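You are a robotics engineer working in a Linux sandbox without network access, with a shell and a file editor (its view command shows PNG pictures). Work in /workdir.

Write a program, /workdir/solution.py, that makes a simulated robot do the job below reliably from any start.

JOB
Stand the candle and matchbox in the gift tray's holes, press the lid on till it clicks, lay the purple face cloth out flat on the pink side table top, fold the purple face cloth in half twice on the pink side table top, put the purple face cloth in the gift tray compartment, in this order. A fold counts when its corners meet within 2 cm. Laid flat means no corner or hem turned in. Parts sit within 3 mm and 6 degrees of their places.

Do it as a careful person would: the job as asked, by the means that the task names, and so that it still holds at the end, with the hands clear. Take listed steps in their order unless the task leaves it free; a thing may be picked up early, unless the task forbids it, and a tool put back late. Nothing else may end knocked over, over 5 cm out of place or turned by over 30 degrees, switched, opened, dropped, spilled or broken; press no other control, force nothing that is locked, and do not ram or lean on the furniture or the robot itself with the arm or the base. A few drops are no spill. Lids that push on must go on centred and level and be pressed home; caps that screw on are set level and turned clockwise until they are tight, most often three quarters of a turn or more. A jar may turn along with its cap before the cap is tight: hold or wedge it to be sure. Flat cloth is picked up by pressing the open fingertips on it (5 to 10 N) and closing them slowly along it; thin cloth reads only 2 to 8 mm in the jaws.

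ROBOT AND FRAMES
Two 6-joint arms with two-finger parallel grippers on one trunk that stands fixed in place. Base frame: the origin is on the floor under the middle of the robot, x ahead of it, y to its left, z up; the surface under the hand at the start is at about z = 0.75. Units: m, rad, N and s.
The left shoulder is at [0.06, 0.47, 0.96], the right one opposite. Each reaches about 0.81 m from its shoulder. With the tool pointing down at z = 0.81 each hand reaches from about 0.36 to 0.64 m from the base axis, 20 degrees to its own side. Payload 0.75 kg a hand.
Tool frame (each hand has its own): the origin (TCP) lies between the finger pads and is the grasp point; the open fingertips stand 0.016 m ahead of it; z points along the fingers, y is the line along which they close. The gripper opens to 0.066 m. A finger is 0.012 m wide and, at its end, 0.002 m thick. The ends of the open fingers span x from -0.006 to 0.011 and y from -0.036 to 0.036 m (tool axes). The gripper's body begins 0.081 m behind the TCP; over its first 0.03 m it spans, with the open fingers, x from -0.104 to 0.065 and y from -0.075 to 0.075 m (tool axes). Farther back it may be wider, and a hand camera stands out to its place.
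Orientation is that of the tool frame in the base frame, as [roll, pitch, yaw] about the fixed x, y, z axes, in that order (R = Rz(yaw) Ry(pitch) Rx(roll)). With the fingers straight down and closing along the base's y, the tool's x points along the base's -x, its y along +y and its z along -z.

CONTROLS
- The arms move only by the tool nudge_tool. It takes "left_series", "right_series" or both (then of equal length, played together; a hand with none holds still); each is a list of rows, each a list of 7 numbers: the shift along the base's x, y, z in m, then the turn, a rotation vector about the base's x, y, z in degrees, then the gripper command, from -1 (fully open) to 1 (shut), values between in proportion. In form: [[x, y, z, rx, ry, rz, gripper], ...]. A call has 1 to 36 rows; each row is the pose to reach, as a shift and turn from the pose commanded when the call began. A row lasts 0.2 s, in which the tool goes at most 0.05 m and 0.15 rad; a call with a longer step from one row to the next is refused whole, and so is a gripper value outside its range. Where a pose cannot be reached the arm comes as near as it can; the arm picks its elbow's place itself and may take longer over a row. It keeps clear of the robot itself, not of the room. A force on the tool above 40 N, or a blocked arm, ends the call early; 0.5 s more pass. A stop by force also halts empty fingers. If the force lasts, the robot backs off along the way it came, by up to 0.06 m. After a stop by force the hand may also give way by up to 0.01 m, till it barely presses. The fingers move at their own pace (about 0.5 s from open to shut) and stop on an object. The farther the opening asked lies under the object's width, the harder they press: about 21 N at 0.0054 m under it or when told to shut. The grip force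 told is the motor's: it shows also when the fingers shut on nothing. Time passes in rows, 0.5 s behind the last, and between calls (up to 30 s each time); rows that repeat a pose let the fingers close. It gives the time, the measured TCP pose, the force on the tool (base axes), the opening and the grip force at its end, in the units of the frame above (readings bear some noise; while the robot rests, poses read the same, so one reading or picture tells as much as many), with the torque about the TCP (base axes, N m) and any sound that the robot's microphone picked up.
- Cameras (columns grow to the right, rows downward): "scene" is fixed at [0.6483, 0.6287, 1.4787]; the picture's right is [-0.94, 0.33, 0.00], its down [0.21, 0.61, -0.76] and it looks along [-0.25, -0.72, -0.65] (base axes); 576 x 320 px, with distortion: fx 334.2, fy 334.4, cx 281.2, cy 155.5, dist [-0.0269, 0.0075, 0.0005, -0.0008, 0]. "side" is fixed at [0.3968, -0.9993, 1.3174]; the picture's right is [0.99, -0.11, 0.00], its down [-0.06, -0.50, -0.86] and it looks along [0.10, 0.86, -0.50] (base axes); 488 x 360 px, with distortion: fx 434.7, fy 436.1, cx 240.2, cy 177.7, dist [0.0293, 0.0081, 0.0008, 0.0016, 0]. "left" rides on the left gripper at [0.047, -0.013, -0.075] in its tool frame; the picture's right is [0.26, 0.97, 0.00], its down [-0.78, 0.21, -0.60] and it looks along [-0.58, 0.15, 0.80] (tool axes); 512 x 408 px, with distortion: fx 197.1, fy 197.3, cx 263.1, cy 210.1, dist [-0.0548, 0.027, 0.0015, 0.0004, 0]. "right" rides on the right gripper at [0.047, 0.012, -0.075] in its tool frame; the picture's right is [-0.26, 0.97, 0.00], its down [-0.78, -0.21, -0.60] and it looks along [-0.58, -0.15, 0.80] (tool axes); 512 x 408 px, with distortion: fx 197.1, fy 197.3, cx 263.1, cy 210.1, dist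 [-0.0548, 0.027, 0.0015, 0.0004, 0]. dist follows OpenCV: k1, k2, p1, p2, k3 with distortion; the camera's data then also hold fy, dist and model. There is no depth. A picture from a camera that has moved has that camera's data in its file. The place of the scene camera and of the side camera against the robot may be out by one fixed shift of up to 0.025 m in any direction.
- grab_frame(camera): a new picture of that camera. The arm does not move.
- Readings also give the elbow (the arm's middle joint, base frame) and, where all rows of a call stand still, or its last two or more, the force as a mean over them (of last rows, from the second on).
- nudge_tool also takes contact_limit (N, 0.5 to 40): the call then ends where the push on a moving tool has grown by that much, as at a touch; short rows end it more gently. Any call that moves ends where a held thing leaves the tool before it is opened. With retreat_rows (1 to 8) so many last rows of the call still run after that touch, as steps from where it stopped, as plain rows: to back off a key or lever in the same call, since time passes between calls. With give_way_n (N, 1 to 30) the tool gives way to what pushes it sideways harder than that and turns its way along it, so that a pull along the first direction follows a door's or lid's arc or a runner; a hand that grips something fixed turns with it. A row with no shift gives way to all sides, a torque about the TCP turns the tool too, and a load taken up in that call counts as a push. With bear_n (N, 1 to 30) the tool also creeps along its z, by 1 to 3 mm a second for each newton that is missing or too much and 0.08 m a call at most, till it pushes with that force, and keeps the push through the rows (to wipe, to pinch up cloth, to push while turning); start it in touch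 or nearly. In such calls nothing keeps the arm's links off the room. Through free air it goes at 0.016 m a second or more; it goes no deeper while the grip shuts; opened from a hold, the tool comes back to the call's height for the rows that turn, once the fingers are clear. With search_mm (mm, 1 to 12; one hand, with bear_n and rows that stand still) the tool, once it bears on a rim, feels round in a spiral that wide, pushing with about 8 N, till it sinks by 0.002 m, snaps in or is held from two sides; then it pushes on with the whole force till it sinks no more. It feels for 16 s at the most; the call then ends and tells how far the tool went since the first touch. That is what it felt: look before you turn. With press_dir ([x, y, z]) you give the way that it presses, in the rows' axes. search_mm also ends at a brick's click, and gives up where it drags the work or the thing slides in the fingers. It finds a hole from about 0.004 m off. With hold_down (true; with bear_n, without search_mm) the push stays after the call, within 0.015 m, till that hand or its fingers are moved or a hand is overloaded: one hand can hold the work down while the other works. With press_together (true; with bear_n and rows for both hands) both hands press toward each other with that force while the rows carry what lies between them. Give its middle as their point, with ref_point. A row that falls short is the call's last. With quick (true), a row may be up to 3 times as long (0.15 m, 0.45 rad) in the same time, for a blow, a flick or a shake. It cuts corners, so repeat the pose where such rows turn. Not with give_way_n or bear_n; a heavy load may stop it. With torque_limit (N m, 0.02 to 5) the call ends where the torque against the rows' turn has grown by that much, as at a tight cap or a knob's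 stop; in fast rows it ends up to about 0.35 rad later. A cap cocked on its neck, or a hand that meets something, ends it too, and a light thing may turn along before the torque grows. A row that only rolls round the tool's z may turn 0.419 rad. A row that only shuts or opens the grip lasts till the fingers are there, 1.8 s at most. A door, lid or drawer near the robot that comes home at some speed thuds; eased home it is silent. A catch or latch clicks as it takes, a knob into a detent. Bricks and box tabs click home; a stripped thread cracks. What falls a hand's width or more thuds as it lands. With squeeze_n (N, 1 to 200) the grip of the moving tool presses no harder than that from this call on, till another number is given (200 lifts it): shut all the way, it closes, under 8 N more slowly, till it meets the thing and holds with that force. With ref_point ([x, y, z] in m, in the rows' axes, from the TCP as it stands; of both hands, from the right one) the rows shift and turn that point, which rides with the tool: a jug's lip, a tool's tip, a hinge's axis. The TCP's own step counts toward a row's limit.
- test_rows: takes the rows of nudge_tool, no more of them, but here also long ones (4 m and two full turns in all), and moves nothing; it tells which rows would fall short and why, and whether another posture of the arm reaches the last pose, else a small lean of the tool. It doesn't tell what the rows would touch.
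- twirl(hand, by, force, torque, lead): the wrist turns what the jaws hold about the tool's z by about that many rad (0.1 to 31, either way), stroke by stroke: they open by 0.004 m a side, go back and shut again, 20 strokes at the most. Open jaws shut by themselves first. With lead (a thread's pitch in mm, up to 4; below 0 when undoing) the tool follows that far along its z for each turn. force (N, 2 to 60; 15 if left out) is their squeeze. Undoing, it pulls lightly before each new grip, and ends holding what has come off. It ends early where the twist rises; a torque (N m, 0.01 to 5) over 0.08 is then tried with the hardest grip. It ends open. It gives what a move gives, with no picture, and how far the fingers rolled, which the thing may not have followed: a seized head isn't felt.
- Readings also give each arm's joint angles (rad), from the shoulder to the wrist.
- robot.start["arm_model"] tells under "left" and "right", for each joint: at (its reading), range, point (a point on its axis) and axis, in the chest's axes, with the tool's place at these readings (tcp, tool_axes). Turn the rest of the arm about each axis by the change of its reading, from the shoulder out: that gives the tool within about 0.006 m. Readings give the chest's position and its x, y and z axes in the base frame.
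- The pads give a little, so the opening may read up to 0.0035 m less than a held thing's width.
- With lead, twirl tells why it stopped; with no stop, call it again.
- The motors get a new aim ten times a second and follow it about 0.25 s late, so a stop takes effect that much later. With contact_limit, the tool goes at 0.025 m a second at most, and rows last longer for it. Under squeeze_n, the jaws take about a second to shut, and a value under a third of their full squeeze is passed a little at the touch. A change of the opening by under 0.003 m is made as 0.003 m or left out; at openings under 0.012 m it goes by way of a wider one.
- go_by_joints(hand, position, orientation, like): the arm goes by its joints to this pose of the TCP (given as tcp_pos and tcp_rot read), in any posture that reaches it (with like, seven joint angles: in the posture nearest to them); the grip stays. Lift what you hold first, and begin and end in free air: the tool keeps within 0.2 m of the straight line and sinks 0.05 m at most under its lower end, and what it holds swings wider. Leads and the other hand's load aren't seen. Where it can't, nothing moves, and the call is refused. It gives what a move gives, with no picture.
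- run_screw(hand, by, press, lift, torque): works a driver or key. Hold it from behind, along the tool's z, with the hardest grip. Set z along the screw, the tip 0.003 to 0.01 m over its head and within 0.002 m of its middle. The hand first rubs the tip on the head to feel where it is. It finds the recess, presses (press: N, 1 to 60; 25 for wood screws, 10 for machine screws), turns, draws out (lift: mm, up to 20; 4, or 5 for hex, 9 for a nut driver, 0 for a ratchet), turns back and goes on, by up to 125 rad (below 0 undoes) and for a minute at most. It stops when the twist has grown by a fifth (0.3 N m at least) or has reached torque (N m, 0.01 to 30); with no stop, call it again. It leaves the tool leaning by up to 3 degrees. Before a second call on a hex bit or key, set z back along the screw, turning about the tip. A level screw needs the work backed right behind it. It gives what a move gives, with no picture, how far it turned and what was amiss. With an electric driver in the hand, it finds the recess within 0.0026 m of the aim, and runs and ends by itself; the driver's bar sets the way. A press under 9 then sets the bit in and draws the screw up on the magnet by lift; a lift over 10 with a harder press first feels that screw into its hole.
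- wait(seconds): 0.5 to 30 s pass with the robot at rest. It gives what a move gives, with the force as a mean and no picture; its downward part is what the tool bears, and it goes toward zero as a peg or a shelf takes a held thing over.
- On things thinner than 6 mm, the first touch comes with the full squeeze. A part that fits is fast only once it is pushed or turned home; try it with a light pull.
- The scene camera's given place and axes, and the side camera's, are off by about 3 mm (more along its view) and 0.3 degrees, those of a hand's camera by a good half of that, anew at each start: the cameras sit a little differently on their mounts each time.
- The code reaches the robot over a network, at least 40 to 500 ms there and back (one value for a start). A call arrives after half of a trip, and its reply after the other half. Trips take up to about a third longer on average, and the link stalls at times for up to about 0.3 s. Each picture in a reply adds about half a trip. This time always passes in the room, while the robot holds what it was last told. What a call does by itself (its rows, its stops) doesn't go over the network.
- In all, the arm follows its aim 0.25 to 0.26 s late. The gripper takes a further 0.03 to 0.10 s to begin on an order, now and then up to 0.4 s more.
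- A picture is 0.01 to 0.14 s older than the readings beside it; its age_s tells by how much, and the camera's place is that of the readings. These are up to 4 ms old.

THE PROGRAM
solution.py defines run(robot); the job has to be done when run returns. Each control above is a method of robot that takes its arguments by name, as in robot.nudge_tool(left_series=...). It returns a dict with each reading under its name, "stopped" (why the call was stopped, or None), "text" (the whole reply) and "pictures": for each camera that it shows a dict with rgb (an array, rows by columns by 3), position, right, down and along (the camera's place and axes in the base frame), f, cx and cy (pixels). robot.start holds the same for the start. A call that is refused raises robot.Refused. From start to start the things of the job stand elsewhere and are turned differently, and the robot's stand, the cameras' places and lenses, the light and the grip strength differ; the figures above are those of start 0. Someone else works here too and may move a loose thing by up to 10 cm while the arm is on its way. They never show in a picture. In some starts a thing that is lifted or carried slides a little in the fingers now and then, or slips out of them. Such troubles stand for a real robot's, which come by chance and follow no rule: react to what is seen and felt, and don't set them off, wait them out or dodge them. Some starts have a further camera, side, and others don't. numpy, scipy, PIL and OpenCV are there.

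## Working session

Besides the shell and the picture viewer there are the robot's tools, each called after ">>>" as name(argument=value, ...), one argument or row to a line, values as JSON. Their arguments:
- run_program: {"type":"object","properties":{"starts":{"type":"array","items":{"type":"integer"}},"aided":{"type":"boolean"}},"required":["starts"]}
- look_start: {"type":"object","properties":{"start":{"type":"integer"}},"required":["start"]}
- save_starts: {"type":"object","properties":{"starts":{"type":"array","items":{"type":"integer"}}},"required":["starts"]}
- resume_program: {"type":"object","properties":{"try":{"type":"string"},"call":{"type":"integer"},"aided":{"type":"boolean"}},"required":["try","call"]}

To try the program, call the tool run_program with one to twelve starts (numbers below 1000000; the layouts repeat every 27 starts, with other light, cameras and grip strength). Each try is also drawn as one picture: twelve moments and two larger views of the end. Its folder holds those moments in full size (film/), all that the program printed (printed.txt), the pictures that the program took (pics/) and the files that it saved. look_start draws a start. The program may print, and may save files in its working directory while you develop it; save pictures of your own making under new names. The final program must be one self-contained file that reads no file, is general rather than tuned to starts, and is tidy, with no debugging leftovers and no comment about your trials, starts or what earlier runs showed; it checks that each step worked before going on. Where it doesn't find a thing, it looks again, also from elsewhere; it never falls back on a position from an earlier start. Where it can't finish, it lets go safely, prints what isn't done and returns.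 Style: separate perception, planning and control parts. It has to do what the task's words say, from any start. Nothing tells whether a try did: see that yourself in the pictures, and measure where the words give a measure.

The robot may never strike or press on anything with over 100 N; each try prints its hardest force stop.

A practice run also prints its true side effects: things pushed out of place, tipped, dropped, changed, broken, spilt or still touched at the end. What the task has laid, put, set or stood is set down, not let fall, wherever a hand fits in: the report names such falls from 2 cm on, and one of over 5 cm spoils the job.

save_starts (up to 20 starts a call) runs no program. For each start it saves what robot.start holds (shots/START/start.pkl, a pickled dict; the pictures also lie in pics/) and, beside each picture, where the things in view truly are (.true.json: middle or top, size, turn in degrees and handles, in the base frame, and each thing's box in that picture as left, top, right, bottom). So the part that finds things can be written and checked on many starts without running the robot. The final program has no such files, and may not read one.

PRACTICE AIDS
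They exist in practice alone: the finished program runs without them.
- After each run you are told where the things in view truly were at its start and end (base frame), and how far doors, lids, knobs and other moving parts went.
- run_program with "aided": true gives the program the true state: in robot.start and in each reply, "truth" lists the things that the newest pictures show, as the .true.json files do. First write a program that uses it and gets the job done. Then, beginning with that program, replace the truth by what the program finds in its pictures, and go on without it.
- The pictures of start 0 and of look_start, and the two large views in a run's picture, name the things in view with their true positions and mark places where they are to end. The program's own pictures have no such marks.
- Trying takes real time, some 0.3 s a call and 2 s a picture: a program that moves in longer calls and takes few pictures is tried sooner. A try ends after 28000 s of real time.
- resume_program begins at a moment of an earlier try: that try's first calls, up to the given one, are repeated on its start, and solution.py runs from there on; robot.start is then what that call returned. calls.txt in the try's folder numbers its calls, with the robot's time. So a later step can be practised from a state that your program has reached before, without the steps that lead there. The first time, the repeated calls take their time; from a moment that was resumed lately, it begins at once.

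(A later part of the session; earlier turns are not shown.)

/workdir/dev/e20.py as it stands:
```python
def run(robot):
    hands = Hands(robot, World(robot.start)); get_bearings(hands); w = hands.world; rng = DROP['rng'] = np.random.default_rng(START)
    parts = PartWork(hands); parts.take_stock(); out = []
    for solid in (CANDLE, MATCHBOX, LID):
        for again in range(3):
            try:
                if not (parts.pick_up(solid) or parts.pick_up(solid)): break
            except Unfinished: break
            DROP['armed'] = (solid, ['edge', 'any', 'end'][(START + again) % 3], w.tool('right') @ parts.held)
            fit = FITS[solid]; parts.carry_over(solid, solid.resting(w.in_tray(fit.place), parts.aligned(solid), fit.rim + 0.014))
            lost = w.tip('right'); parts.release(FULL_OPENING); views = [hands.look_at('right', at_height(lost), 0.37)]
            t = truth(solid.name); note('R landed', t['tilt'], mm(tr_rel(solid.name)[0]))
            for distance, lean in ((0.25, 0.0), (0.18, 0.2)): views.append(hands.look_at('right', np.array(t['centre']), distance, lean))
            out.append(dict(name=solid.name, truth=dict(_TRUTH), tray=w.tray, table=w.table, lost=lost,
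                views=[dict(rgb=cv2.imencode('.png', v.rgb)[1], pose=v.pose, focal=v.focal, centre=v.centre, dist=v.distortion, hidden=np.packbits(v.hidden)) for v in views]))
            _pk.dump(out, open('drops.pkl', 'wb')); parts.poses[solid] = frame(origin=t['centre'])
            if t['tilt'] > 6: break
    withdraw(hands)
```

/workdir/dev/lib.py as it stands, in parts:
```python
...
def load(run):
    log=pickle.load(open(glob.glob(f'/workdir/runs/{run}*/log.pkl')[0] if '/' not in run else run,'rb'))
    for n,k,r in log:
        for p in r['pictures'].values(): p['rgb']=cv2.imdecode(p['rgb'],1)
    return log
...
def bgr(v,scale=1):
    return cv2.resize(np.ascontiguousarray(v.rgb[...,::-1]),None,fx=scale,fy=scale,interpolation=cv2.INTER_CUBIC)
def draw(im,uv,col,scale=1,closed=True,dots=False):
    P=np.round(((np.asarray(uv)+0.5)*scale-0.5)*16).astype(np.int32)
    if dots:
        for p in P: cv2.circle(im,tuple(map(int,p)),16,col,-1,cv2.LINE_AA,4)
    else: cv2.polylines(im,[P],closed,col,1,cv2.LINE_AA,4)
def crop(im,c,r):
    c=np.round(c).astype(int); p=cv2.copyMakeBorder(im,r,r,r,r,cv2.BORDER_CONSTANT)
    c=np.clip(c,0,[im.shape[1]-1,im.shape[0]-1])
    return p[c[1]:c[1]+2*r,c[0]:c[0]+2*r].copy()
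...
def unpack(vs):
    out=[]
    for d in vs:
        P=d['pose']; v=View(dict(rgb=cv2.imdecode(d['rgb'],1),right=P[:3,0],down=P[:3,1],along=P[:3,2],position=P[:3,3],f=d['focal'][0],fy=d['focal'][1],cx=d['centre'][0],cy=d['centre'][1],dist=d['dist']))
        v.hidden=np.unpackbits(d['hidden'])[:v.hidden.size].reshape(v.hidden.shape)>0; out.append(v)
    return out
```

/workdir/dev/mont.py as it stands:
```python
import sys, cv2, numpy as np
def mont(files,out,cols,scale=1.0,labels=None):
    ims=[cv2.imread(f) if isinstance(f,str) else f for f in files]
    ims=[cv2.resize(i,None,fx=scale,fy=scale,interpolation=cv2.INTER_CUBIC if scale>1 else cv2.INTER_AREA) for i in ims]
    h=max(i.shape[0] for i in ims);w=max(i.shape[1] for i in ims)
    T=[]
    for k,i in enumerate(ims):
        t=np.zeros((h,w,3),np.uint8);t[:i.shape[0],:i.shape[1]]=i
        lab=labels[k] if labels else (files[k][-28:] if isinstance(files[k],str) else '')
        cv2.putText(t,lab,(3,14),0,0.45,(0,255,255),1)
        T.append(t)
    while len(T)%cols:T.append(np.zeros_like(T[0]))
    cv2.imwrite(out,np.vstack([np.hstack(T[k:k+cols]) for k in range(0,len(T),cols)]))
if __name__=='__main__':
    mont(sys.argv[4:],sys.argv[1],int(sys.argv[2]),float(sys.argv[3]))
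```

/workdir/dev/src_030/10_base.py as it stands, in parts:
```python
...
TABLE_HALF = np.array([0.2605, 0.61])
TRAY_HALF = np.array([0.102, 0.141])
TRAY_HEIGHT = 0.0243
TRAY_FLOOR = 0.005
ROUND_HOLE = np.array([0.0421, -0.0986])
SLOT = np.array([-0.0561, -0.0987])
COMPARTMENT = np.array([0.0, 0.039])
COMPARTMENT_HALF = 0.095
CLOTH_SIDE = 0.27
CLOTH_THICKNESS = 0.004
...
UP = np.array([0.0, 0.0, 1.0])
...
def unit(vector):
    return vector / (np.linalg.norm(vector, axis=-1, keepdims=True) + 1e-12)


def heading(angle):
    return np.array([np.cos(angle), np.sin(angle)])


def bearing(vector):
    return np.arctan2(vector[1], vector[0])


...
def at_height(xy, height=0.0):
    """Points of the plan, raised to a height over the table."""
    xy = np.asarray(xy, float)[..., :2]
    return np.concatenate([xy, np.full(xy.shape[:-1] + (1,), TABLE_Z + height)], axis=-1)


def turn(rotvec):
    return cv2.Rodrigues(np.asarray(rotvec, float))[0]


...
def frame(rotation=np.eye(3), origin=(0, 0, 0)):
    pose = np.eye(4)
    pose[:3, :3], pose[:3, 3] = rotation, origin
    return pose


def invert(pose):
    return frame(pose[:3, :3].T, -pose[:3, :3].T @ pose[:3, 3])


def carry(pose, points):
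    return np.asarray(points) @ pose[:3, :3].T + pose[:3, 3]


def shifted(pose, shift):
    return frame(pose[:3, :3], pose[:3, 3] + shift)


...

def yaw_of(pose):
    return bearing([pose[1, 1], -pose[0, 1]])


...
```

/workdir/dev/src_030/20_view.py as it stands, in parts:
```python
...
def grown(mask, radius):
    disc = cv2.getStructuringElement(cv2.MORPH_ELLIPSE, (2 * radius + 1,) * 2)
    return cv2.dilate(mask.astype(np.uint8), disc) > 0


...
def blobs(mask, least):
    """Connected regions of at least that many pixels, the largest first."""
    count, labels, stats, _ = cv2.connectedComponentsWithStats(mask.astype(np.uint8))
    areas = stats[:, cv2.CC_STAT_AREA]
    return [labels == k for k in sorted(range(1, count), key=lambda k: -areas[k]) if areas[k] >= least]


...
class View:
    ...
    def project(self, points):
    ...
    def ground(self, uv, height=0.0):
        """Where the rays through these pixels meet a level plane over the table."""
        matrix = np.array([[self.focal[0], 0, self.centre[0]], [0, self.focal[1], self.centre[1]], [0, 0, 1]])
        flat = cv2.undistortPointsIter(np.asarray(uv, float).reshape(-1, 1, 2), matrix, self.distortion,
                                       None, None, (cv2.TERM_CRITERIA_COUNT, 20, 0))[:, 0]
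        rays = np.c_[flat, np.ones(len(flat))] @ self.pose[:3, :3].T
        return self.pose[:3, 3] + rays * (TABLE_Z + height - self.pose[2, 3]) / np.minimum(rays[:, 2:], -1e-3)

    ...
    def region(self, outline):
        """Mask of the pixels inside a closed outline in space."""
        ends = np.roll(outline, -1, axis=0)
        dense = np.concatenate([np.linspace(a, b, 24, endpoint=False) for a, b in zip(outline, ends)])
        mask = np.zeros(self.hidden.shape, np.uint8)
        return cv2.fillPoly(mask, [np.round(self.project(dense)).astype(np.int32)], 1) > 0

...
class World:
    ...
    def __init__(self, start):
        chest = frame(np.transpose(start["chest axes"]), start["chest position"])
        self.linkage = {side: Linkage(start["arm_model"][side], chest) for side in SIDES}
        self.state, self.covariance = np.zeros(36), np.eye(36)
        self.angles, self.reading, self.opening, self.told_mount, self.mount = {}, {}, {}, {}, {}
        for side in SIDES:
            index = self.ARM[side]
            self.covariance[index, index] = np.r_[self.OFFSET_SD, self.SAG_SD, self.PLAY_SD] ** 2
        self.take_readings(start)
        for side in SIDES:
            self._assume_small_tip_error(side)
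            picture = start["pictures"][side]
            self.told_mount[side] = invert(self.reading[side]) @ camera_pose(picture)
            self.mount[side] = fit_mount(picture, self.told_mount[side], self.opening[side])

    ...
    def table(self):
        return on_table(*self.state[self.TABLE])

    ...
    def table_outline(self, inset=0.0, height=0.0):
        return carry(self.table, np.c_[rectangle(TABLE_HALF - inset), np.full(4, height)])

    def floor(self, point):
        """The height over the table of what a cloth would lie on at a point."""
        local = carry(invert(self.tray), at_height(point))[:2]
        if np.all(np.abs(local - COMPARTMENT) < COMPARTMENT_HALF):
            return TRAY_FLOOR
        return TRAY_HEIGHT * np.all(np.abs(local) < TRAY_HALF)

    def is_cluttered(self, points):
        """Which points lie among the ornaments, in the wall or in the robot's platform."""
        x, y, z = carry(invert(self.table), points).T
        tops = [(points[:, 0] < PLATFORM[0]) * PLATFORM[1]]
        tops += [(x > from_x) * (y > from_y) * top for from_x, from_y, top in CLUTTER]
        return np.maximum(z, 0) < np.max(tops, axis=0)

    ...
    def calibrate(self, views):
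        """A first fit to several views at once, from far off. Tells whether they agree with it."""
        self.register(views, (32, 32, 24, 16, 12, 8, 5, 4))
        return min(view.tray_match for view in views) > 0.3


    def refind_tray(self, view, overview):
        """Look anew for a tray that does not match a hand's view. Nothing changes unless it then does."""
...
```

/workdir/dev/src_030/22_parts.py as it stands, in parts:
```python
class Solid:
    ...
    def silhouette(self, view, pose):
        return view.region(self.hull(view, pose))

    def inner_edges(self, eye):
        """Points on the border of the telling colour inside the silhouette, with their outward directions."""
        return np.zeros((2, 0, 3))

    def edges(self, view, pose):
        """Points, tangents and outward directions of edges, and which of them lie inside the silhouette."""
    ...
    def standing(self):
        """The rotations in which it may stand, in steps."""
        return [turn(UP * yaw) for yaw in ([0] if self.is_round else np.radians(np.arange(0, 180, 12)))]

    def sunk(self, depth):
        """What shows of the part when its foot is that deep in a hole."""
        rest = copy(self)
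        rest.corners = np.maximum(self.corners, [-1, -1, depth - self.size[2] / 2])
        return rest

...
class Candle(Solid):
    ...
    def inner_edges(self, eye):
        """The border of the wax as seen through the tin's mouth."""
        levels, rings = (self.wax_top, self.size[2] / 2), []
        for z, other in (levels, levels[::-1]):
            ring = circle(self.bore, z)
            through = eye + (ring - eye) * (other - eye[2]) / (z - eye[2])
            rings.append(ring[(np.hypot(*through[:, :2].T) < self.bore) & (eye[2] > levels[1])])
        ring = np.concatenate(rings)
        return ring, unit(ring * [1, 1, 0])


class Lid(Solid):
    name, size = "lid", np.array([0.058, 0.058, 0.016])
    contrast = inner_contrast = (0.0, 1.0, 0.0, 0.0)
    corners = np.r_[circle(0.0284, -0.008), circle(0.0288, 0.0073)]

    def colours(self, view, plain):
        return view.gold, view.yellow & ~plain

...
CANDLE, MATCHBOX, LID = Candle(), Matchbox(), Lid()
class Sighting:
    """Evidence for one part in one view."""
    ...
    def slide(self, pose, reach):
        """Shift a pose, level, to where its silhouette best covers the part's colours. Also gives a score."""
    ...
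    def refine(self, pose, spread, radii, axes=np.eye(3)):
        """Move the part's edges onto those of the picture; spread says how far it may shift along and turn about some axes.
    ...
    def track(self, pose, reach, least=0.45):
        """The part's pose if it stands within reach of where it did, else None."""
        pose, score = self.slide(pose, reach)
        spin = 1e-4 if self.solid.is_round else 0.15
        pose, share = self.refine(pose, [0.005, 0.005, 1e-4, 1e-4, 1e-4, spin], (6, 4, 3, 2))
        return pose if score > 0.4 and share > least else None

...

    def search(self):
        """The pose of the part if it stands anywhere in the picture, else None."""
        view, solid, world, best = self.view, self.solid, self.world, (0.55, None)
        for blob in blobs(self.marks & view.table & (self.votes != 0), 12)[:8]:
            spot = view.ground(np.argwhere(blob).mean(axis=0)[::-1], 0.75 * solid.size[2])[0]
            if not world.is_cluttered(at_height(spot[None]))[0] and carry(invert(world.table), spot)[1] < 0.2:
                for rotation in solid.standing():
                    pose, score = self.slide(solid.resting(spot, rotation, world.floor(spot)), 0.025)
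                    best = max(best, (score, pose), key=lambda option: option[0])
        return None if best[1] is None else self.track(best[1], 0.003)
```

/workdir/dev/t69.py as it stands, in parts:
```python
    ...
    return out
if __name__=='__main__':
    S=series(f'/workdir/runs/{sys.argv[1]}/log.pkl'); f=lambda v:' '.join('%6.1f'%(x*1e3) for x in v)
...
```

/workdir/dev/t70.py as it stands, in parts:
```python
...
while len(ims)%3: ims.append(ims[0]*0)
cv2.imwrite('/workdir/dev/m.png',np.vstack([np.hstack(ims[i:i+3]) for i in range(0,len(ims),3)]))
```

```bash
cd /workdir; for d in runs/032_start*; do echo "${d#runs/032_}: $(grep -E '^R (DROP|landed|nopick)|Error' $d/trace.txt | sed 's/R DROP //; s/R landed/->/' | awk '/^->/{printf "%s %s | ",$2,$3; next} /nopick/{printf "NP "; next} {printf "%s %s ", substr($1,1,1),$2}')"; done
cat > dev/dlib.py <<'E'
exec(open('/workdir/dev/lib.py').read())
class FakeWorld(World):
    def __init__(s,d):
        s.state=np.zeros(36); s.state[s.TABLE]=np.r_[d['table'][:2,3],bearing(d['table'][:,0])]; s.state[s.TRAY]=np.r_[d['tray'][:2,3],bearing(d['tray'][:,0])]
SOL={s.name:s for s in (CANDLE,MATCHBOX,LID)}
def drops(pat='032*'):
    out=[]
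    for f in sorted(glob.glob(f'/workdir/runs/{pat}/drops.pkl')):
        for i,d in enumerate(pickle.load(open(f,'rb'))):
            d['id']=f.split('/')[-2].split('start')[1]+'.%d'%i; d['solid']=SOL[d['name']]
            d['t']=next(t for n,t in d['truth'].items() if {'candle':'tin candle','matchbox':'matchbox','lid':'gold tin lid'}[d['name']] in n); out.append(d)
    return out
def views_of(d):
    w=FakeWorld(d); V=unpack(d['views'])
    for v in V: v.table=v.region(w.table_outline(0.012))
    return w,V
E
cat > dev/t72.py <<'E'
exec(open('/workdir/dev/dlib.py').read())
T=[]
for d in sorted(drops(),key=lambda d:d['name']):
    if d['t']['tilt']<=6: continue
    w,V=views_of(d); v=V[2]; im=crop(bgr(v,1),v.project(np.array(d['t']['centre'])),70); im=cv2.resize(im,(200,200),interpolation=cv2.INTER_CUBIC)
    cv2.putText(im,'%s %d'%(d['id'],d['t']['tilt']),(2,12),0,0.45,(255,255,255),1); T.append(im)
while len(T)%7: T.append(T[0]*0)
cv2.imwrite('/workdir/dev/m.png',np.vstack([np.hstack(T[i:i+7]) for i in range(0,len(T),7)]))
E
python3 dev/t72.py
```

```text
start100: c any 27 [64,-32,40] | m any 0 [-58,-114,42] | m end 0 [-56,-99,23] | l any 41 [36,-152,25] | 
start101: c end 38 [40,-105,42] | m end 90 [-73,-116,31] | l end 180 [137,-110,8] | 
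start102: c edge 90 [146,-55,28] | m edge 90 [-17,-174,7] | l edge 180 [188,-139,8] | 
start91: c any 0 [83,-42,50] | m any 0 [-38,-195,18] | m end 0 [-53,-109,42] | m edge 10 [-56,-101,34] | l any 22 [42,-99,30] | 
start92: c end 44 [41,-105,42] | m end 90 [-76,-113,31] | NP l end 43 [84,-87,50] | 
start93: c edge 90 [162,-25,28] | m edge 90 [-44,-176,7] | l edge 0 [101,-104,32] | l any 0 [81,-100,32] | l end 39 [42,-99,30] | 
start94: c any 0 [159,-7,26] | c end 33 [38,-105,41] | m any 0 [-56,-99,23] | l any 40 [114,-87,24] | 
start95: c end 41 [38,-105,42] | l end 148 [121,-93,21] | 
start96: NP c edge 90 [160,-27,28] | m edge 90 [-34,-176,7] | l edge 180 [181,-117,8] | 
start97: c any 0 [152,38,26] | c end 0 [58,-77,50] | m any 0 [-72,-191,18] | m end 22 [-56,-99,32] | l any 0 [160,-99,8] | NP l end 144 [99,-156,23] | 
start98: c end 0 [184,-47,26] | NP c edge 35 [129,-17,36] | m end 0 [-48,-121,42] | m edge 0 [-56,-99,23] | l end 41 [42,-99,30] | 
start99: NP c edge 21 [155,-35,34] | m edge 90 [161,-118,26] | NP NP 
```

View /workdir/dev/m.png

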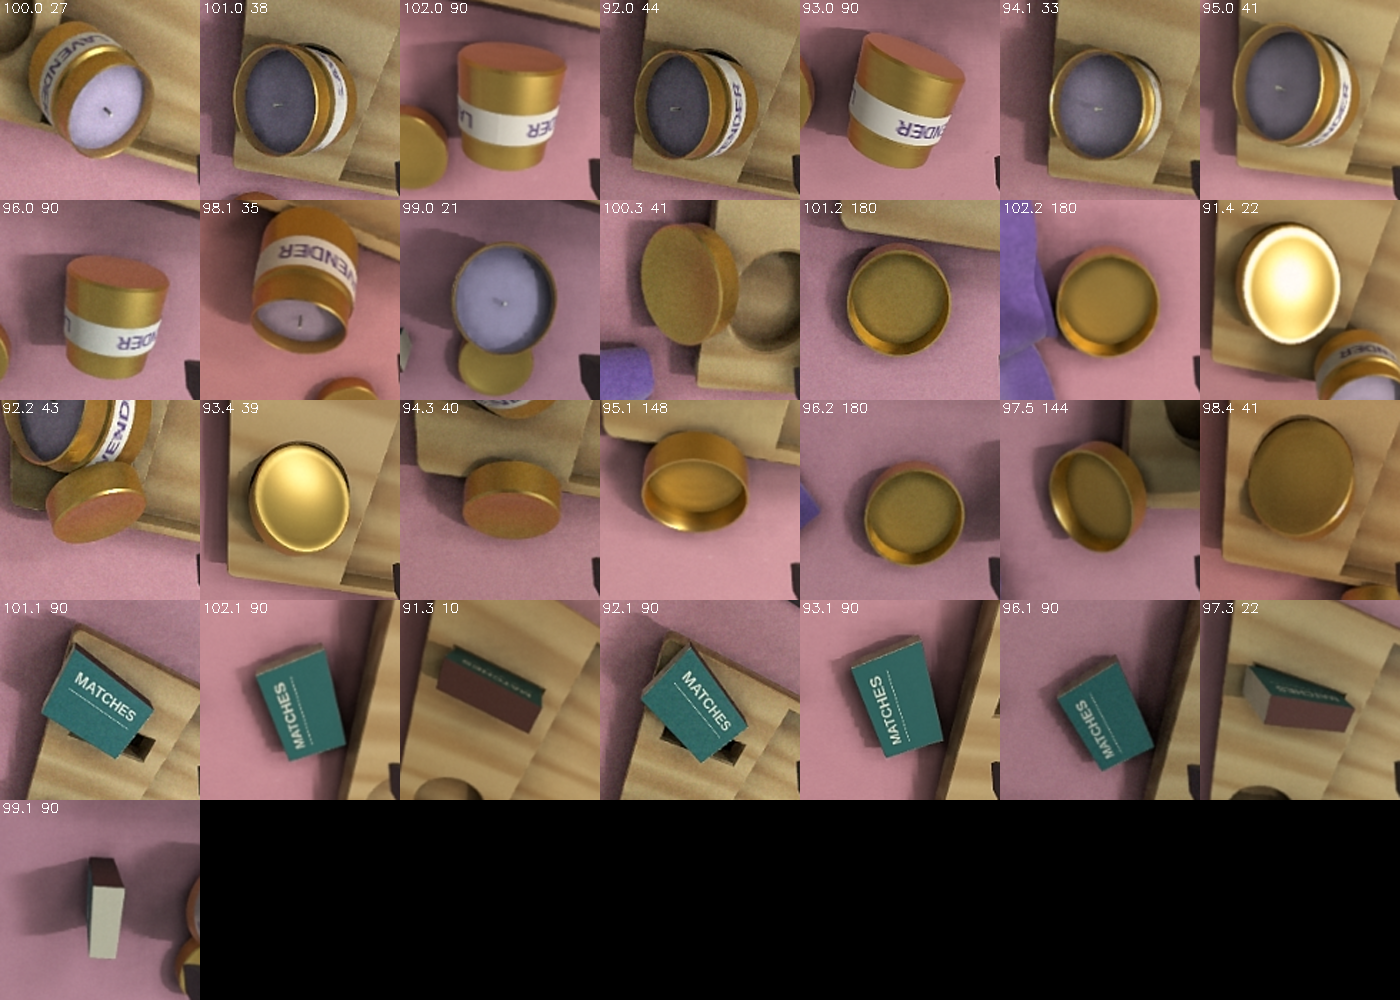

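```bash
cd /workdir; cat > dev/t73.py <<'E'
exec(open('/workdir/dev/dlib.py').read())
T=[]
for d in sorted(drops(),key=lambda d:d['name']):
    if d['t']['tilt']<=6: continue
    w,V=views_of(d); v=V[2]; s=Sighting(v,d['solid'],w)
    m=np.zeros(v.rgb.shape,np.uint8); m[s.votes>0]=(0,160,0); m[s.marks]+=np.uint8((200,0,0)); m[s.votes==0]=60; m[v.gold]+=np.uint8((0,0,200))
    im=crop(m,v.project(np.array(d['t']['centre'])),70); im=cv2.resize(im,(140,140),interpolation=cv2.INTER_NEAREST)
    cv2.putText(im,'%s %d'%(d['id'],d['t']['tilt']),(2,12),0,0.45,(255,255,255),1); T.append(im)
while len(T)%7: T.append(T[0]*0)
cv2.imwrite('/workdir/dev/m.png',np.vstack([np.hstack(T[i:i+7]) for i in range(0,len(T),7)]))
E
python3 dev/t73.py
```

```text
(no output)
```

View /workdir/dev/m.png

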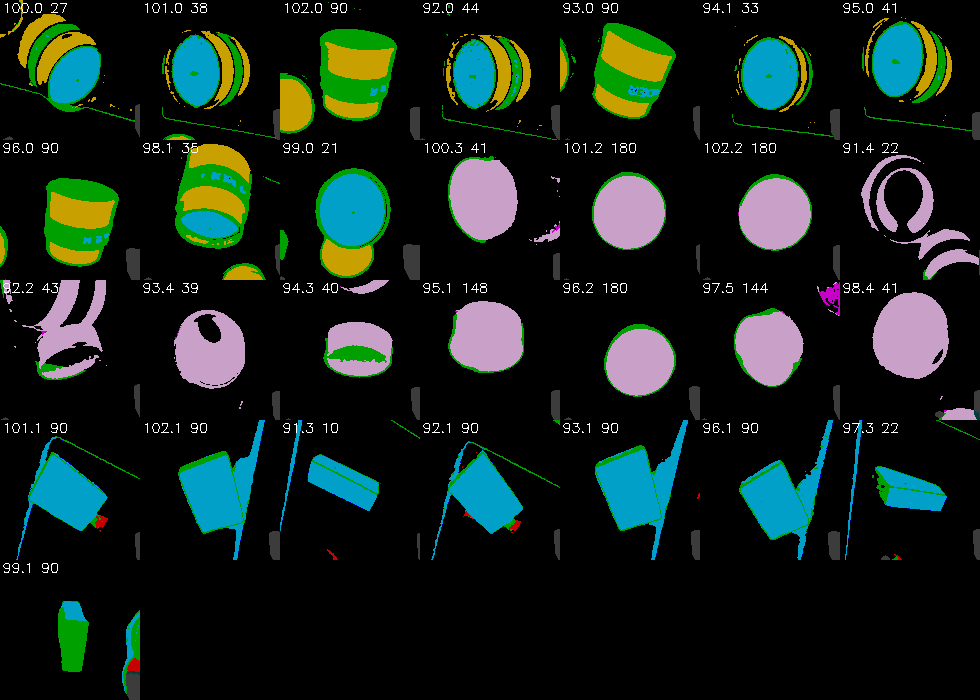

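```bash
cd /workdir; python3 - <<'E'
import re
p='dev/src/20_view.py'; s=open(p).read()
old=s[s.index("    def floor(self, point):"):s.index("    def is_cluttered")]
new='''    def floor(self, points):
        """The height over the table of what a thing would lie on at points of the plan."""
        local = carry(invert(self.tray), at_height(points))[..., :2]
        hollow = np.all(np.abs(local - COMPARTMENT) < COMPARTMENT_HALF, axis=-1)
        hollow |= np.all(np.abs(local - SLOT) < SLOT_HALF, axis=-1) | (np.linalg.norm(local - ROUND_HOLE, axis=-1) < HOLE_RADIUS)
        return np.where(hollow, TRAY_FLOOR, TRAY_HEIGHT * np.all(np.abs(local) < TRAY_HALF, axis=-1))[()]

'''
s=s.replace(old,new).replace("        return min(view.tray_match for view in views) > 0.3\n\n\n","        return min(view.tray_match for view in views) > 0.3\n\n"); open(p,'w').write(s)
p='dev/src/10_base.py'; s=open(p).read()
s=s.replace("ROUND_HOLE = np.array([0.0421, -0.0986])\nSLOT = np.array([-0.0561, -0.0987])\nCOMPARTMENT = np.array([0.0, 0.039])\nCOMPARTMENT_HALF = 0.095\n",
"ROUND_HOLE, HOLE_RADIUS = np.array([0.0421, -0.0986]), 0.029\nSLOT, SLOT_HALF = np.array([-0.0561, -0.0987]), np.array([0.0085, 0.0275])\nCOMPARTMENT, COMPARTMENT_HALF = np.array([0.0, 0.039]), 0.095\n"); open(p,'w').write(s)
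E
cat > dev/t74.py <<'E'
exec(open('/workdir/dev/dlib.py').read())
def rotations(solid):
    axes=np.eye(3)[:1 if solid.is_round else 2]
    R=solid.standing()+[turn(UP*yaw)@turn(a*t) for a in axes for t in np.radians([22,42,65,90]) for yaw in np.radians(np.arange(0,360,15))]
    return R+([turn([np.pi,0,0])] if solid is CANDLE else [])
def dropped(s,xy,R):
    pts=s.solid.corners@R.T
    return frame(R,at_height(xy,np.max(s.world.floor(xy[:2]+0.85*pts[:,:2])-pts[:,2])))
def waxfit(s,pose):
    if s.solid is not CANDLE: return 0
    ring=s.solid.inner_edges(carry(invert(pose),s.view.pose[:3,3]))[0]
    sil=s.solid.silhouette(s.view,pose); wax=np.zeros(sil.shape,np.uint8)
    if len(ring)>2: cv2.fillConvexPoly(wax,cv2.convexHull(np.int32(np.round(s.view.project(carry(pose,ring))))),1)
    return -np.mean(((wax>0)!=s.marks)[sil&(s.votes!=0)])
def gsearch(s,spot,K=12):
    out=[]
    for R in rotations(s.solid):
        pose=frame(R,spot)
        for reach in (0.03,0.008,0.004):
            pose,score=s.slide(dropped(s,pose[:3,3],R),reach)
        out.append((score,pose))
    out.sort(key=lambda o:-o[0]); res=[]
    if s.solid is CANDLE: out=sorted([(sc+waxfit(s,p),p) for sc,p in out[:70]],key=lambda o:-o[0])
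    for score,pose in out[:K]:
        p,share=s.refine(pose,[0.005,0.005,0.002,0.1,0.1,0.1],(5,3,2))
        res.append((s.slide(p,0.0)[1]+waxfit(s,p)+0.5*share,p,share,score))
    return max(res,key=lambda r:r[0])
if __name__=='__main__':
  T=[]; rng=np.random.default_rng(0); k=int(sys.argv[1])
  for d in sorted(drops(),key=lambda d:(d['t']['tilt']<=6,d['name'])):
    w,V=views_of(d); v=V[k]; s=Sighting(v,d['solid'],w); c=np.array(d['t']['centre']); t0=time.time()
    tot,p,share,score=gsearch(s,c+rng.normal(0,0.008,3)*[1,1,0]); 
    print(d['id'],d['name'],'tilt',d['t']['tilt'],'est %3.0f'%np.degrees(np.arccos(np.clip(p[2,2],-1,1))),np.round((p[:3,3]-c)*1e3),'score %.2f share %.2f tot %.2f  %.1fs'%(score,share,tot,time.time()-t0))
    if d['t']['tilt']<=6: continue
    im=bgr(v,2); draw(im,v.project(d['solid'].edges(v,p)[0]),(0,255,0),2,dots=True); draw(im,v.project(carry(p,[[0,0,0],[0,0,0.04]])),(0,0,255),2)
    im=crop(im,2*v.project(c),[70,95,120][k]); im=cv2.resize(im,(200,200),interpolation=cv2.INTER_AREA)
    cv2.putText(im,'%s %d'%(d['id'],d['t']['tilt']),(2,12),0,0.45,(255,255,255),1); T.append(im)
  while len(T)%8: T.append(T[0]*0)
  cv2.imwrite('/workdir/dev/m.png',np.vstack([np.hstack(T[i:i+8]) for i in range(0,len(T),8)]))
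E
python3 dev/t74.py 2
```

```text
100.0 candle tilt 27 est  27 [-2. -7.  2.] score 0.47 share 0.57 tot 0.92  0.5s
101.0 candle tilt 38 est  38 [ 2. -1.  1.] score 0.50 share 0.62 tot 0.88  0.5s
102.0 candle tilt 90 est  92 [ 3.  5. -2.] score 0.84 share 0.83 tot 1.35  0.5s
92.0 candle tilt 44 est  43 [ 5. -1.  1.] score 0.54 share 0.59 tot 0.86  0.5s
93.0 candle tilt 90 est  91 [ 2.  1. -2.] score 0.86 share 0.86 tot 1.35  0.5s
94.1 candle tilt 33 est  34 [3. 6. 3.] score 0.44 share 0.54 tot 0.79  0.5s
95.0 candle tilt 41 est  40 [-3. -2.  0.] score 0.38 share 0.62 tot 0.86  0.5s
96.0 candle tilt 90 est  91 [ 9.  9. -3.] score 0.89 share 0.82 tot 1.34  0.5s
98.1 candle tilt 35 est  35 [-6.  0. -1.] score 0.76 share 0.71 tot 1.23  0.5s
99.0 candle tilt 21 est  20 [0. 1. 3.] score 0.82 share 0.88 tot 1.23  0.5s
100.3 lid tilt 41 est  38 [-5. -8. -0.] score 0.94 share 0.91 tot 1.42  0.4s
101.2 lid tilt 180 est   5 [ 4. -1. -2.] score 0.96 share 0.83 tot 1.36  0.3s
102.2 lid tilt 180 est   4 [ 4.  3. -0.] score 0.94 share 0.85 tot 1.36  0.4s
91.4 lid tilt 22 est  95 [14. 18. 23.] score 0.29 share 0.27 tot 0.39  0.3s
92.2 lid tilt 43 est  43 [ 5. -1. -2.] score 0.42 share 0.69 tot 0.81  0.3s
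93.4 lid tilt 39 est  42 [1. 0. 0.] score 0.76 share 0.71 tot 1.11  0.3s
94.3 lid tilt 40 est  39 [2. 7. 0.] score 0.93 share 0.88 tot 1.39  0.3s
95.1 lid tilt 148 est  35 [-6. -5.  3.] score 0.83 share 0.72 tot 1.30  0.4s
96.2 lid tilt 180 est   2 [10.  8. -2.] score 0.94 share 0.68 tot 1.28  0.3s
97.5 lid tilt 144 est  28 [-0. -2. -2.] score 0.90 share 0.72 tot 1.31  0.3s
98.4 lid tilt 41 est  40 [-9. -2.  1.] score 0.91 share 0.86 tot 1.37  0.3s
101.1 matchbox tilt 90 est  97 [ 5.  1. -3.] score 0.85 share 0.96 tot 1.33  0.6s
102.1 matchbox tilt 90 est  81 [3. 2. 3.] score 0.81 share 0.81 tot 1.23  0.6s
91.3 matchbox tilt 10 est   9 [-6. -7.  7.] score 0.65 share 0.86 tot 1.25  0.6s
92.1 matchbox tilt 90 est  86 [ 7.  0. -2.] score 0.87 share 0.83 tot 1.27  0.6s
93.1 matchbox tilt 90 est  80 [ 1. -1.  5.] score 0.76 share 0.72 tot 1.17  0.6s
96.1 matchbox tilt 90 est  85 [13.  7.  0.] score 0.72 share 0.84 tot 1.16  0.6s
97.3 matchbox tilt 22 est  23 [ 1. -2. -0.] score 0.51 share 0.77 tot 1.16  0.6s
99.1 matchbox tilt 90 est  90 [ 4.  2. -0.] score 0.65 share 0.79 tot 1.23  0.5s
91.0 candle tilt 0 est   2 [-3. -7.  2.] score 0.73 share 0.65 tot 1.01  0.5s
94.0 candle tilt 0 est   1 [3. 7. 2.] score 0.87 share 0.92 tot 1.31  0.5s
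97.0 candle tilt 0 est   1 [-0. -1.  1.] score 0.88 share 0.91 tot 1.32  0.5s
97.1 candle tilt 0 est   1 [-2. -2.  3.] score 0.61 share 0.55 tot 0.86  0.5s
98.0 candle tilt 0 est   1 [-7.  2.  1.] score 0.85 share 0.85 tot 1.26  0.5s
93.2 lid tilt 0 est   2 [1. 0. 0.] score 0.97 share 0.93 tot 1.44  0.4s
93.3 lid tilt 0 est   3 [ 0. -0.  2.] score 0.94 share 0.86 tot 1.37  0.4s
97.4 lid tilt 0 est   0 [-0. -1. -0.] score 0.93 share 0.80 tot 1.34  0.4s
100.1 matchbox tilt 0 est   4 [-4. -6.  1.] score 0.83 share 0.94 tot 1.36  0.6s
100.2 matchbox tilt 0 est  25 [-6. -6. 16.] score 0.76 share 0.81 tot 1.16  0.6s
91.1 matchbox tilt 0 est   1 [-4. -6.  0.] score 0.90 share 0.99 tot 1.45  0.6s
91.2 matchbox tilt 0 est   1 [-4. -6.  0.] score 0.83 share 1.00 tot 1.37  0.6s
94.2 matchbox tilt 0 est  93 [-5. -1. 28.] score 0.38 share 0.85 tot 1.29  0.7s
97.2 matchbox tilt 0 est   0 [ 1. -2. -1.] score 0.82 share 1.00 tot 1.42  0.6s
98.2 matchbox tilt 0 est   3 [-6. -1.  1.] score 0.72 share 0.94 tot 1.35  0.6s
98.3 matchbox tilt 0 est  94 [-14.  -8.  28.] score 0.42 share 0.87 tot 1.24  0.6s
```

View /workdir/dev/m.png

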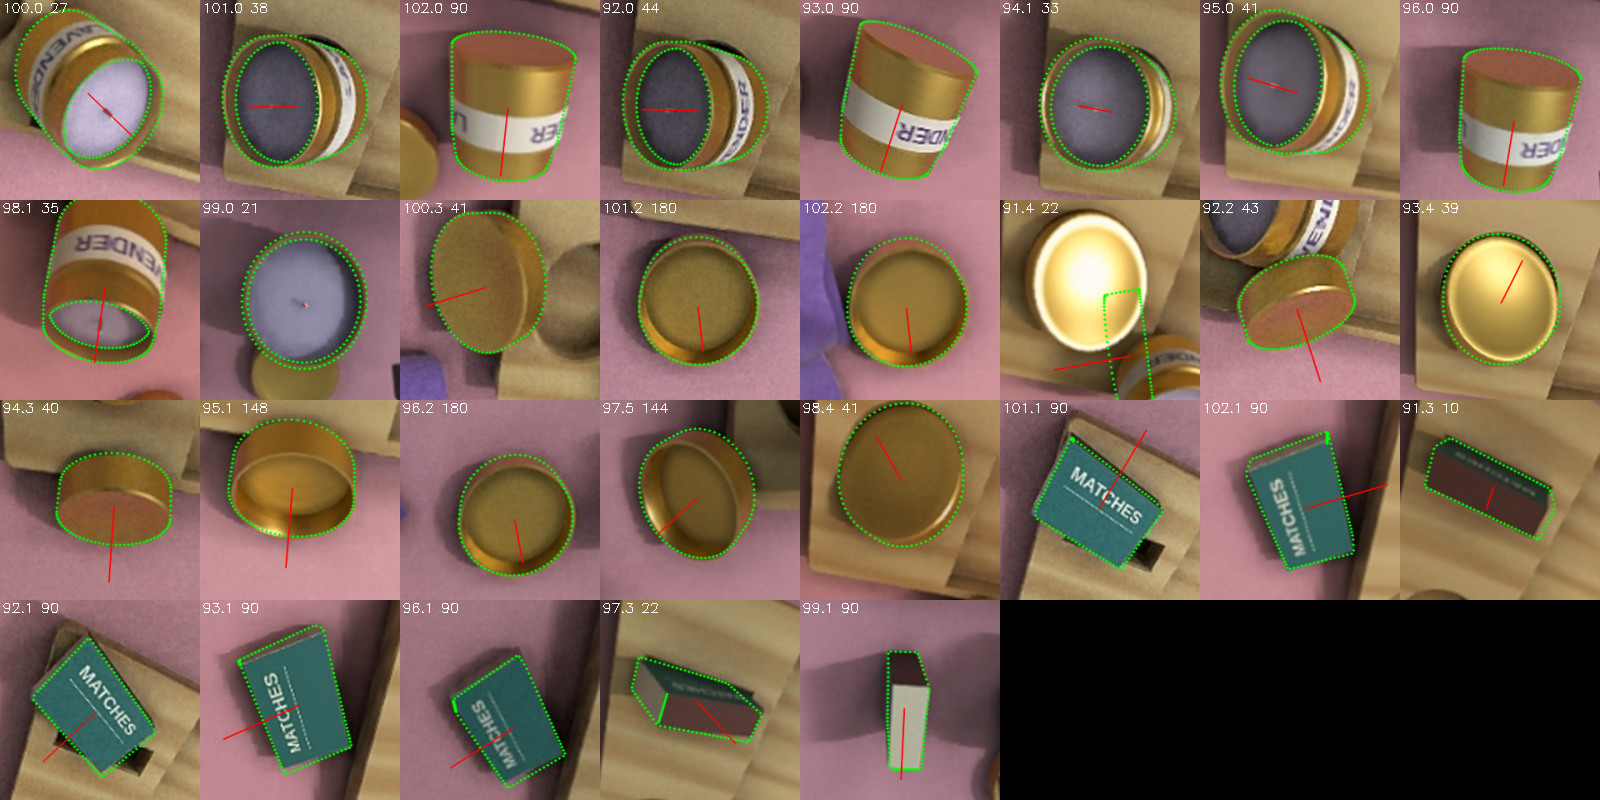

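```bash
cd /workdir; python3 - <<'E'
def sub(p,*pairs):
    s=open(p).read()
    for a,b in pairs:
        assert s.count(a)==1,(p,a,s.count(a)); s=s.replace(a,b)
    open(p,'w').write(s)
def between(p,a,b):
    s=open(p).read(); i=s.index(a); return s[i:s.index(b,i)] if b else s[i:]
sub('dev/src/10_base.py',('''def yaw_of(pose):''','''def tilt_of(pose):
    return np.arccos(np.clip(pose[2, 2], -1, 1))


def backed(pose, distance):
    """A hand's pose drawn back along its fingers."""
    return shifted(pose, -distance * pose[:3, 2])


def yaw_of(pose):'''))
p='dev/src/20_view.py'
sub(p,(between(p,"    def floor(self, points):","    def is_cluttered"),'''    def floor(self, points):
        """The height over the table of what a thing would lie on at points of the plan."""
        local = carry(invert(self.tray), at_height(points))[..., :2]
        inside = [np.linalg.norm(local - ROUND_HOLE, axis=-1) < HOLE_RADIUS]
        inside += [np.all(np.abs(local - middle) < half, axis=-1)
                   for middle, half in ((SLOT, SLOT_HALF), (COMPARTMENT, COMPARTMENT_HALF), (0, TRAY_HALF))]
        return np.select(inside, [self.hole_level, TRAY_FLOOR, TRAY_FLOOR, TRAY_HEIGHT])[()]

'''),("        self.state, self.covariance = np.zeros(36), np.eye(36)\n","        self.state, self.covariance, self.hole_level = np.zeros(36), np.eye(36), TRAY_FLOOR\n"),
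("    def is_cluttered(self, points):",'''    def is_work_area(self, points):
        """Which points lie on the part of the table where the loose parts may be."""
        x, y, _ = carry(invert(self.table), points).T
        return (np.abs(x) < TABLE_HALF[0]) & (-TABLE_HALF[1] < y) & (y < 0.2) & ~self.is_cluttered(at_height(points))

    def is_cluttered(self, points):'''))
p='dev/src/22_parts.py'
sub(p,('''    def sunk(self, depth):''','''    def fallen(self):
        """The rotations in which it may lie or lean, in steps."""
        return [turn(UP * yaw) @ turn(axis * tilt) for axis in np.eye(3)[:1 if self.is_round else 2]
                for tilt in np.radians([22, 42, 65, 90]) for yaw in np.radians(np.arange(0, 360, 15))]

    def misfit(self, view, pose):
        """How much of the silhouette shows another colour than it should, as a share."""
        return 0.0

    def sunk(self, depth):'''),
('''        return ring, unit(ring * [1, 1, 0])
''','''        return ring, unit(ring * [1, 1, 0])

    def misfit(self, view, pose):
        border = carry(pose, self.inner_edges(carry(invert(pose), view.pose[:3, 3]))[0])
        wax = np.zeros(view.wax.shape, np.uint8)
        if len(border):
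            cv2.fillConvexPoly(wax, cv2.convexHull(np.int32(np.round(view.project(border)))), 1)
        shown = self.silhouette(view, pose) & ~view.hidden
        return np.sum((wax != view.wax) & shown) / (1 + shown.sum())
'''),
(between(p,"    def search(self):",None),'''    def at_rest(self, xy, rotation):
        """The pose in which the part, so turned, rests on the table or the tray at a point of the plan."""
        corners = self.solid.corners @ rotation.T
        return frame(rotation, at_height(xy, np.max(self.world.floor(xy[:2] + 0.85 * corners[:, :2]) - corners[:, 2])))

    def spots(self, mask, least):
        """Where the largest patches of a mask lie, if on the working part of the table."""
        middles = [np.argwhere(blob).mean(axis=0)[::-1] for blob in blobs(mask & self.view.table, least)[:8]]
        spots = self.view.ground(middles, 0.75 * self.solid.size[2]) if middles else np.zeros((0, 3))
        return spots[self.world.is_work_area(spots)]

    def search(self):
        """The pose of the part if it stands anywhere in the picture, else None."""
        options = [self.slide(self.at_rest(spot, rotation), 0.025)
                   for spot in self.spots(self.marks & (self.votes != 0), 12) for rotation in self.solid.standing()]
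        pose, score = max(options, key=lambda option: option[1], default=(None, 0))
        return self.track(self.at_rest(pose[:3, 3], pose[:3, :3]), 0.003) if score > 0.55 else None

    def search_fallen(self, spots=None):
        """The pose of the part, however it lies near some spots or anywhere in the picture, else None."""
        view, solid, options, best = self.view, self.solid, [], (0.7, None)
        if spots is None:
            smooth = cv2.GaussianBlur(self.votes, (0, 0), 4)
            spots = self.spots(grown(smooth > np.maximum(0.1, cv2.dilate(smooth, np.ones((31, 31))) - 0.1), 2), 1)
        for spot, rotation in product(spots, solid.standing() + solid.fallen()):
            pose = frame(rotation, spot)
            for reach in (0.03, 0.008, 0.004):
                pose, score = self.slide(self.at_rest(pose[:3, 3], rotation), reach)
            options.append((score - solid.misfit(view, pose), pose))
        for _, pose in sorted(options, key=lambda option: -option[0])[:12]:
            pose, share = self.refine(pose, [0.005, 0.005, 0.002, 0.1, 0.1, 0.1], (5, 3, 2))
            score = self.slide(pose, 0)[1] - solid.misfit(view, pose) + share / 2
            best = max(best, (score, pose), key=lambda option: option[0])
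        self.score = best[0]
        if best[1] is None or tilt_of(best[1]) > 0.15:
            return best[1]
        return self.at_rest(best[1][:3, 3], turn(UP * bearing(best[1][:, 0])))
'''))
E
sed -i 's/s.state=np.zeros(36);/s.state=np.zeros(36); s.hole_level=TRAY_FLOOR;/' dev/dlib.py
cat > dev/t75.py <<'E'
exec(open('/workdir/dev/dlib.py').read())
k=int(sys.argv[1]); import multiprocessing as mp
def one(d):
    w,V=views_of(d); v=V[k]; s=Sighting(v,d['solid'],w); c=np.array(d['t']['centre']); t0=time.time()
    f=lambda p:'   None         ' if p is None else '%3.0f %-13s'%(np.degrees(tilt_of(p)),str(np.round((p[:3,3]-c)*1e3).astype(int).tolist()).replace(' ',''))
    st=s.search(); p=s.search_fallen(); sc=s.score; t1=time.time()-t0
    m=grown(v.region(at_height(c[:2]+0.045*heading(np.linspace(0,6.28,12)).T,c[2]-0.75)),3); v.hidden=v.hidden|m
    s=Sighting(v,d['solid'],w); q=s.search_fallen()
    return '%-6s %-8s %3d | stand %s | fallen %s %.2f %.1fs | absent %s %.2f'%(d['id'],d['name'],d['t']['tilt'],f(st),f(p),sc,t1,f(q),s.score)
cv2.setNumThreads(1)
print('\n'.join(mp.Pool(6).map(one,sorted(drops(),key=lambda d:(d['t']['tilt']<=6,d['name'])))))
E
nproc; python3 dev/t75.py 0
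```

```text
2
100.0  candle    27 | stand    None          | fallen  92 [-48,-191,-12] 0.77 7.6s | absent  92 [-48,-191,-12] 0.77
101.0  candle    38 | stand    None          | fallen  91 [115,-7,-14]  0.80 10.2s | absent  91 [115,-7,-14]  0.80
102.0  candle    90 | stand    None          | fallen  87 [3,3,-1]      1.37 10.4s | absent  66 [31,-53,8]    0.75
92.0   candle    44 | stand    None          | fallen  94 [188,30,-14]  0.79 10.0s | absent  94 [188,30,-14]  0.79
93.0   candle    90 | stand    None          | fallen  87 [1,0,-1]      1.32 9.4s | absent  89 [7,-74,0]     0.79
94.1   candle    33 | stand    None          | fallen  89 [164,24,-13]  0.81 10.0s | absent  89 [164,24,-13]  0.81
95.0   candle    41 | stand    None          | fallen  90 [175,81,-14]  0.81 7.7s | absent  90 [175,81,-14]  0.81
96.0   candle    90 | stand    None          | fallen  87 [8,8,-1]      1.39 9.0s | absent  90 [50,-79,0]    0.79
98.1   candle    35 | stand    None          | fallen  33 [-6,-1,0]     1.18 8.8s | absent  90 [83,67,-8]    0.81
99.0   candle    21 | stand    None          | fallen  19 [0,1,2]       1.02 5.9s | absent  94 [33,-1,-7]    0.74
100.3  lid       41 | stand   0 [-6,-10,7]    | fallen  40 [-6,-8,-1]    1.43 3.5s | absent    None          0.70
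101.2  lid      180 | stand   0 [3,-2,0]      | fallen   0 [3,-2,0]      1.44 3.0s | absent    None          0.70
102.2  lid      180 | stand   0 [5,2,0]       | fallen  23 [0,3,9]       1.35 5.4s | absent  56 [-57,131,16]  1.30
91.4   lid       22 | stand    None          | fallen    None          0.70 3.0s | absent    None          0.70
92.2   lid       43 | stand    None          | fallen  41 [4,-4,-1]     0.84 4.2s | absent    None          0.70
93.4   lid       39 | stand   0 [2,0,-17]     | fallen  46 [110,76,-6]   1.34 2.2s | absent  43 [113,78,-13]  1.37
94.3   lid       40 | stand    None          | fallen  41 [1,6,0]       1.39 3.7s | absent    None          0.70
95.1   lid      148 | stand    None          | fallen  36 [-8,-6,5]     1.29 2.9s | absent    None          0.70
96.2   lid      180 | stand   0 [11,8,0]      | fallen  12 [10,8,-1]     1.44 5.1s | absent  50 [-27,97,16]   1.35
97.5   lid      144 | stand    None          | fallen  27 [-2,-3,0]     1.19 3.3s | absent    None          0.70
98.4   lid       41 | stand   0 [-8,0,-17]    | fallen  23 [-8,-1,-7]    1.39 3.7s | absent  61 [87,85,-1]    0.97
101.1  matchbox  90 | stand   0 [-6,2,12]     | fallen  89 [4,-1,1]      1.38 1.6s | absent    None          0.70
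102.1  matchbox  90 | stand   0 [4,-6,11]     | fallen  91 [5,3,0]       1.24 2.7s | absent  42 [194,123,12]  1.00
91.3   matchbox  10 | stand   0 [-6,-12,9]    | fallen  90 [-7,-6,17]    0.99 1.6s | absent    None          0.70
92.1   matchbox  90 | stand   0 [-5,4,12]     | fallen  90 [5,-2,1]      1.33 1.6s | absent    None          0.70
93.1   matchbox  90 | stand   0 [3,-8,11]     | fallen  89 [2,-1,0]      1.25 2.7s | absent  42 [236,146,11]  0.94
96.1   matchbox  90 | stand   0 [13,-1,11]    | fallen  62 [10,6,7]      1.25 3.8s | absent  63 [243,162,7]   1.01
97.3   matchbox  22 | stand   0 [-2,-1,11]    | fallen  97 [-4,2,19]     1.07 1.5s | absent    None          0.70
99.1   matchbox  90 | stand   0 [15,1,-7]     | fallen  92 [3,1,1]       1.34 2.7s | absent  65 [4,62,6]      0.75
91.0   candle     0 | stand   0 [-2,-8,0]     | fallen  89 [81,-82,-22]  0.80 8.2s | absent  89 [81,-82,-22]  0.80
94.0   candle     0 | stand   0 [3,7,0]       | fallen   0 [5,8,0]       1.13 6.4s | absent  92 [38,-66,2]    0.80
97.0   candle     0 | stand   0 [0,-2,0]      | fallen   0 [0,-2,0]      1.17 3.2s | absent  91 [35,-128,2]   0.77
97.1   candle     0 | stand   0 [1,-2,0]      | fallen  92 [134,-26,-22] 0.80 8.6s | absent  92 [134,-26,-22] 0.80
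98.0   candle     0 | stand   0 [-6,-1,0]     | fallen   0 [-6,0,0]      1.20 2.0s | absent    None          0.70
93.2   lid        0 | stand   0 [0,-1,0]      | fallen   0 [0,-1,0]      1.44 4.2s | absent  50 [49,81,-8]    1.36
93.3   lid        0 | stand   0 [1,-1,0]      | fallen  21 [0,-1,10]     1.36 1.9s | absent  46 [70,76,-8]    1.34
97.4   lid        0 | stand   0 [0,-3,0]      | fallen  10 [1,-3,-1]     1.43 4.4s | absent    None          0.70
100.1  matchbox   0 | stand   0 [-5,-5,1]     | fallen   0 [-5,-6,1]     1.20 1.3s | absent    None          0.70
100.2  matchbox   0 | stand    None          | fallen 104 [-8,-9,28]    1.08 1.4s | absent    None          0.70
91.1   matchbox   0 | stand   0 [-6,-6,0]     | fallen   0 [-6,-6,0]     1.35 1.4s | absent    None          0.70
91.2   matchbox   0 | stand   0 [-5,-7,1]     | fallen   0 [-5,-6,1]     1.17 1.4s | absent    None          0.70
94.2   matchbox   0 | stand    None          | fallen  91 [-1,8,28]     1.02 1.3s | absent    None          0.70
97.2   matchbox   0 | stand   0 [0,-2,0]      | fallen   0 [0,-2,0]      1.29 1.3s | absent    None          0.70
98.2   matchbox   0 | stand   0 [-6,-1,1]     | fallen  18 [-5,-2,-3]    1.22 1.9s | absent  42 [173,103,-23] 1.14
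98.3   matchbox   0 | stand    None          | fallen  98 [-11,-3,28]   1.03 1.3s | absent    None          0.70
```

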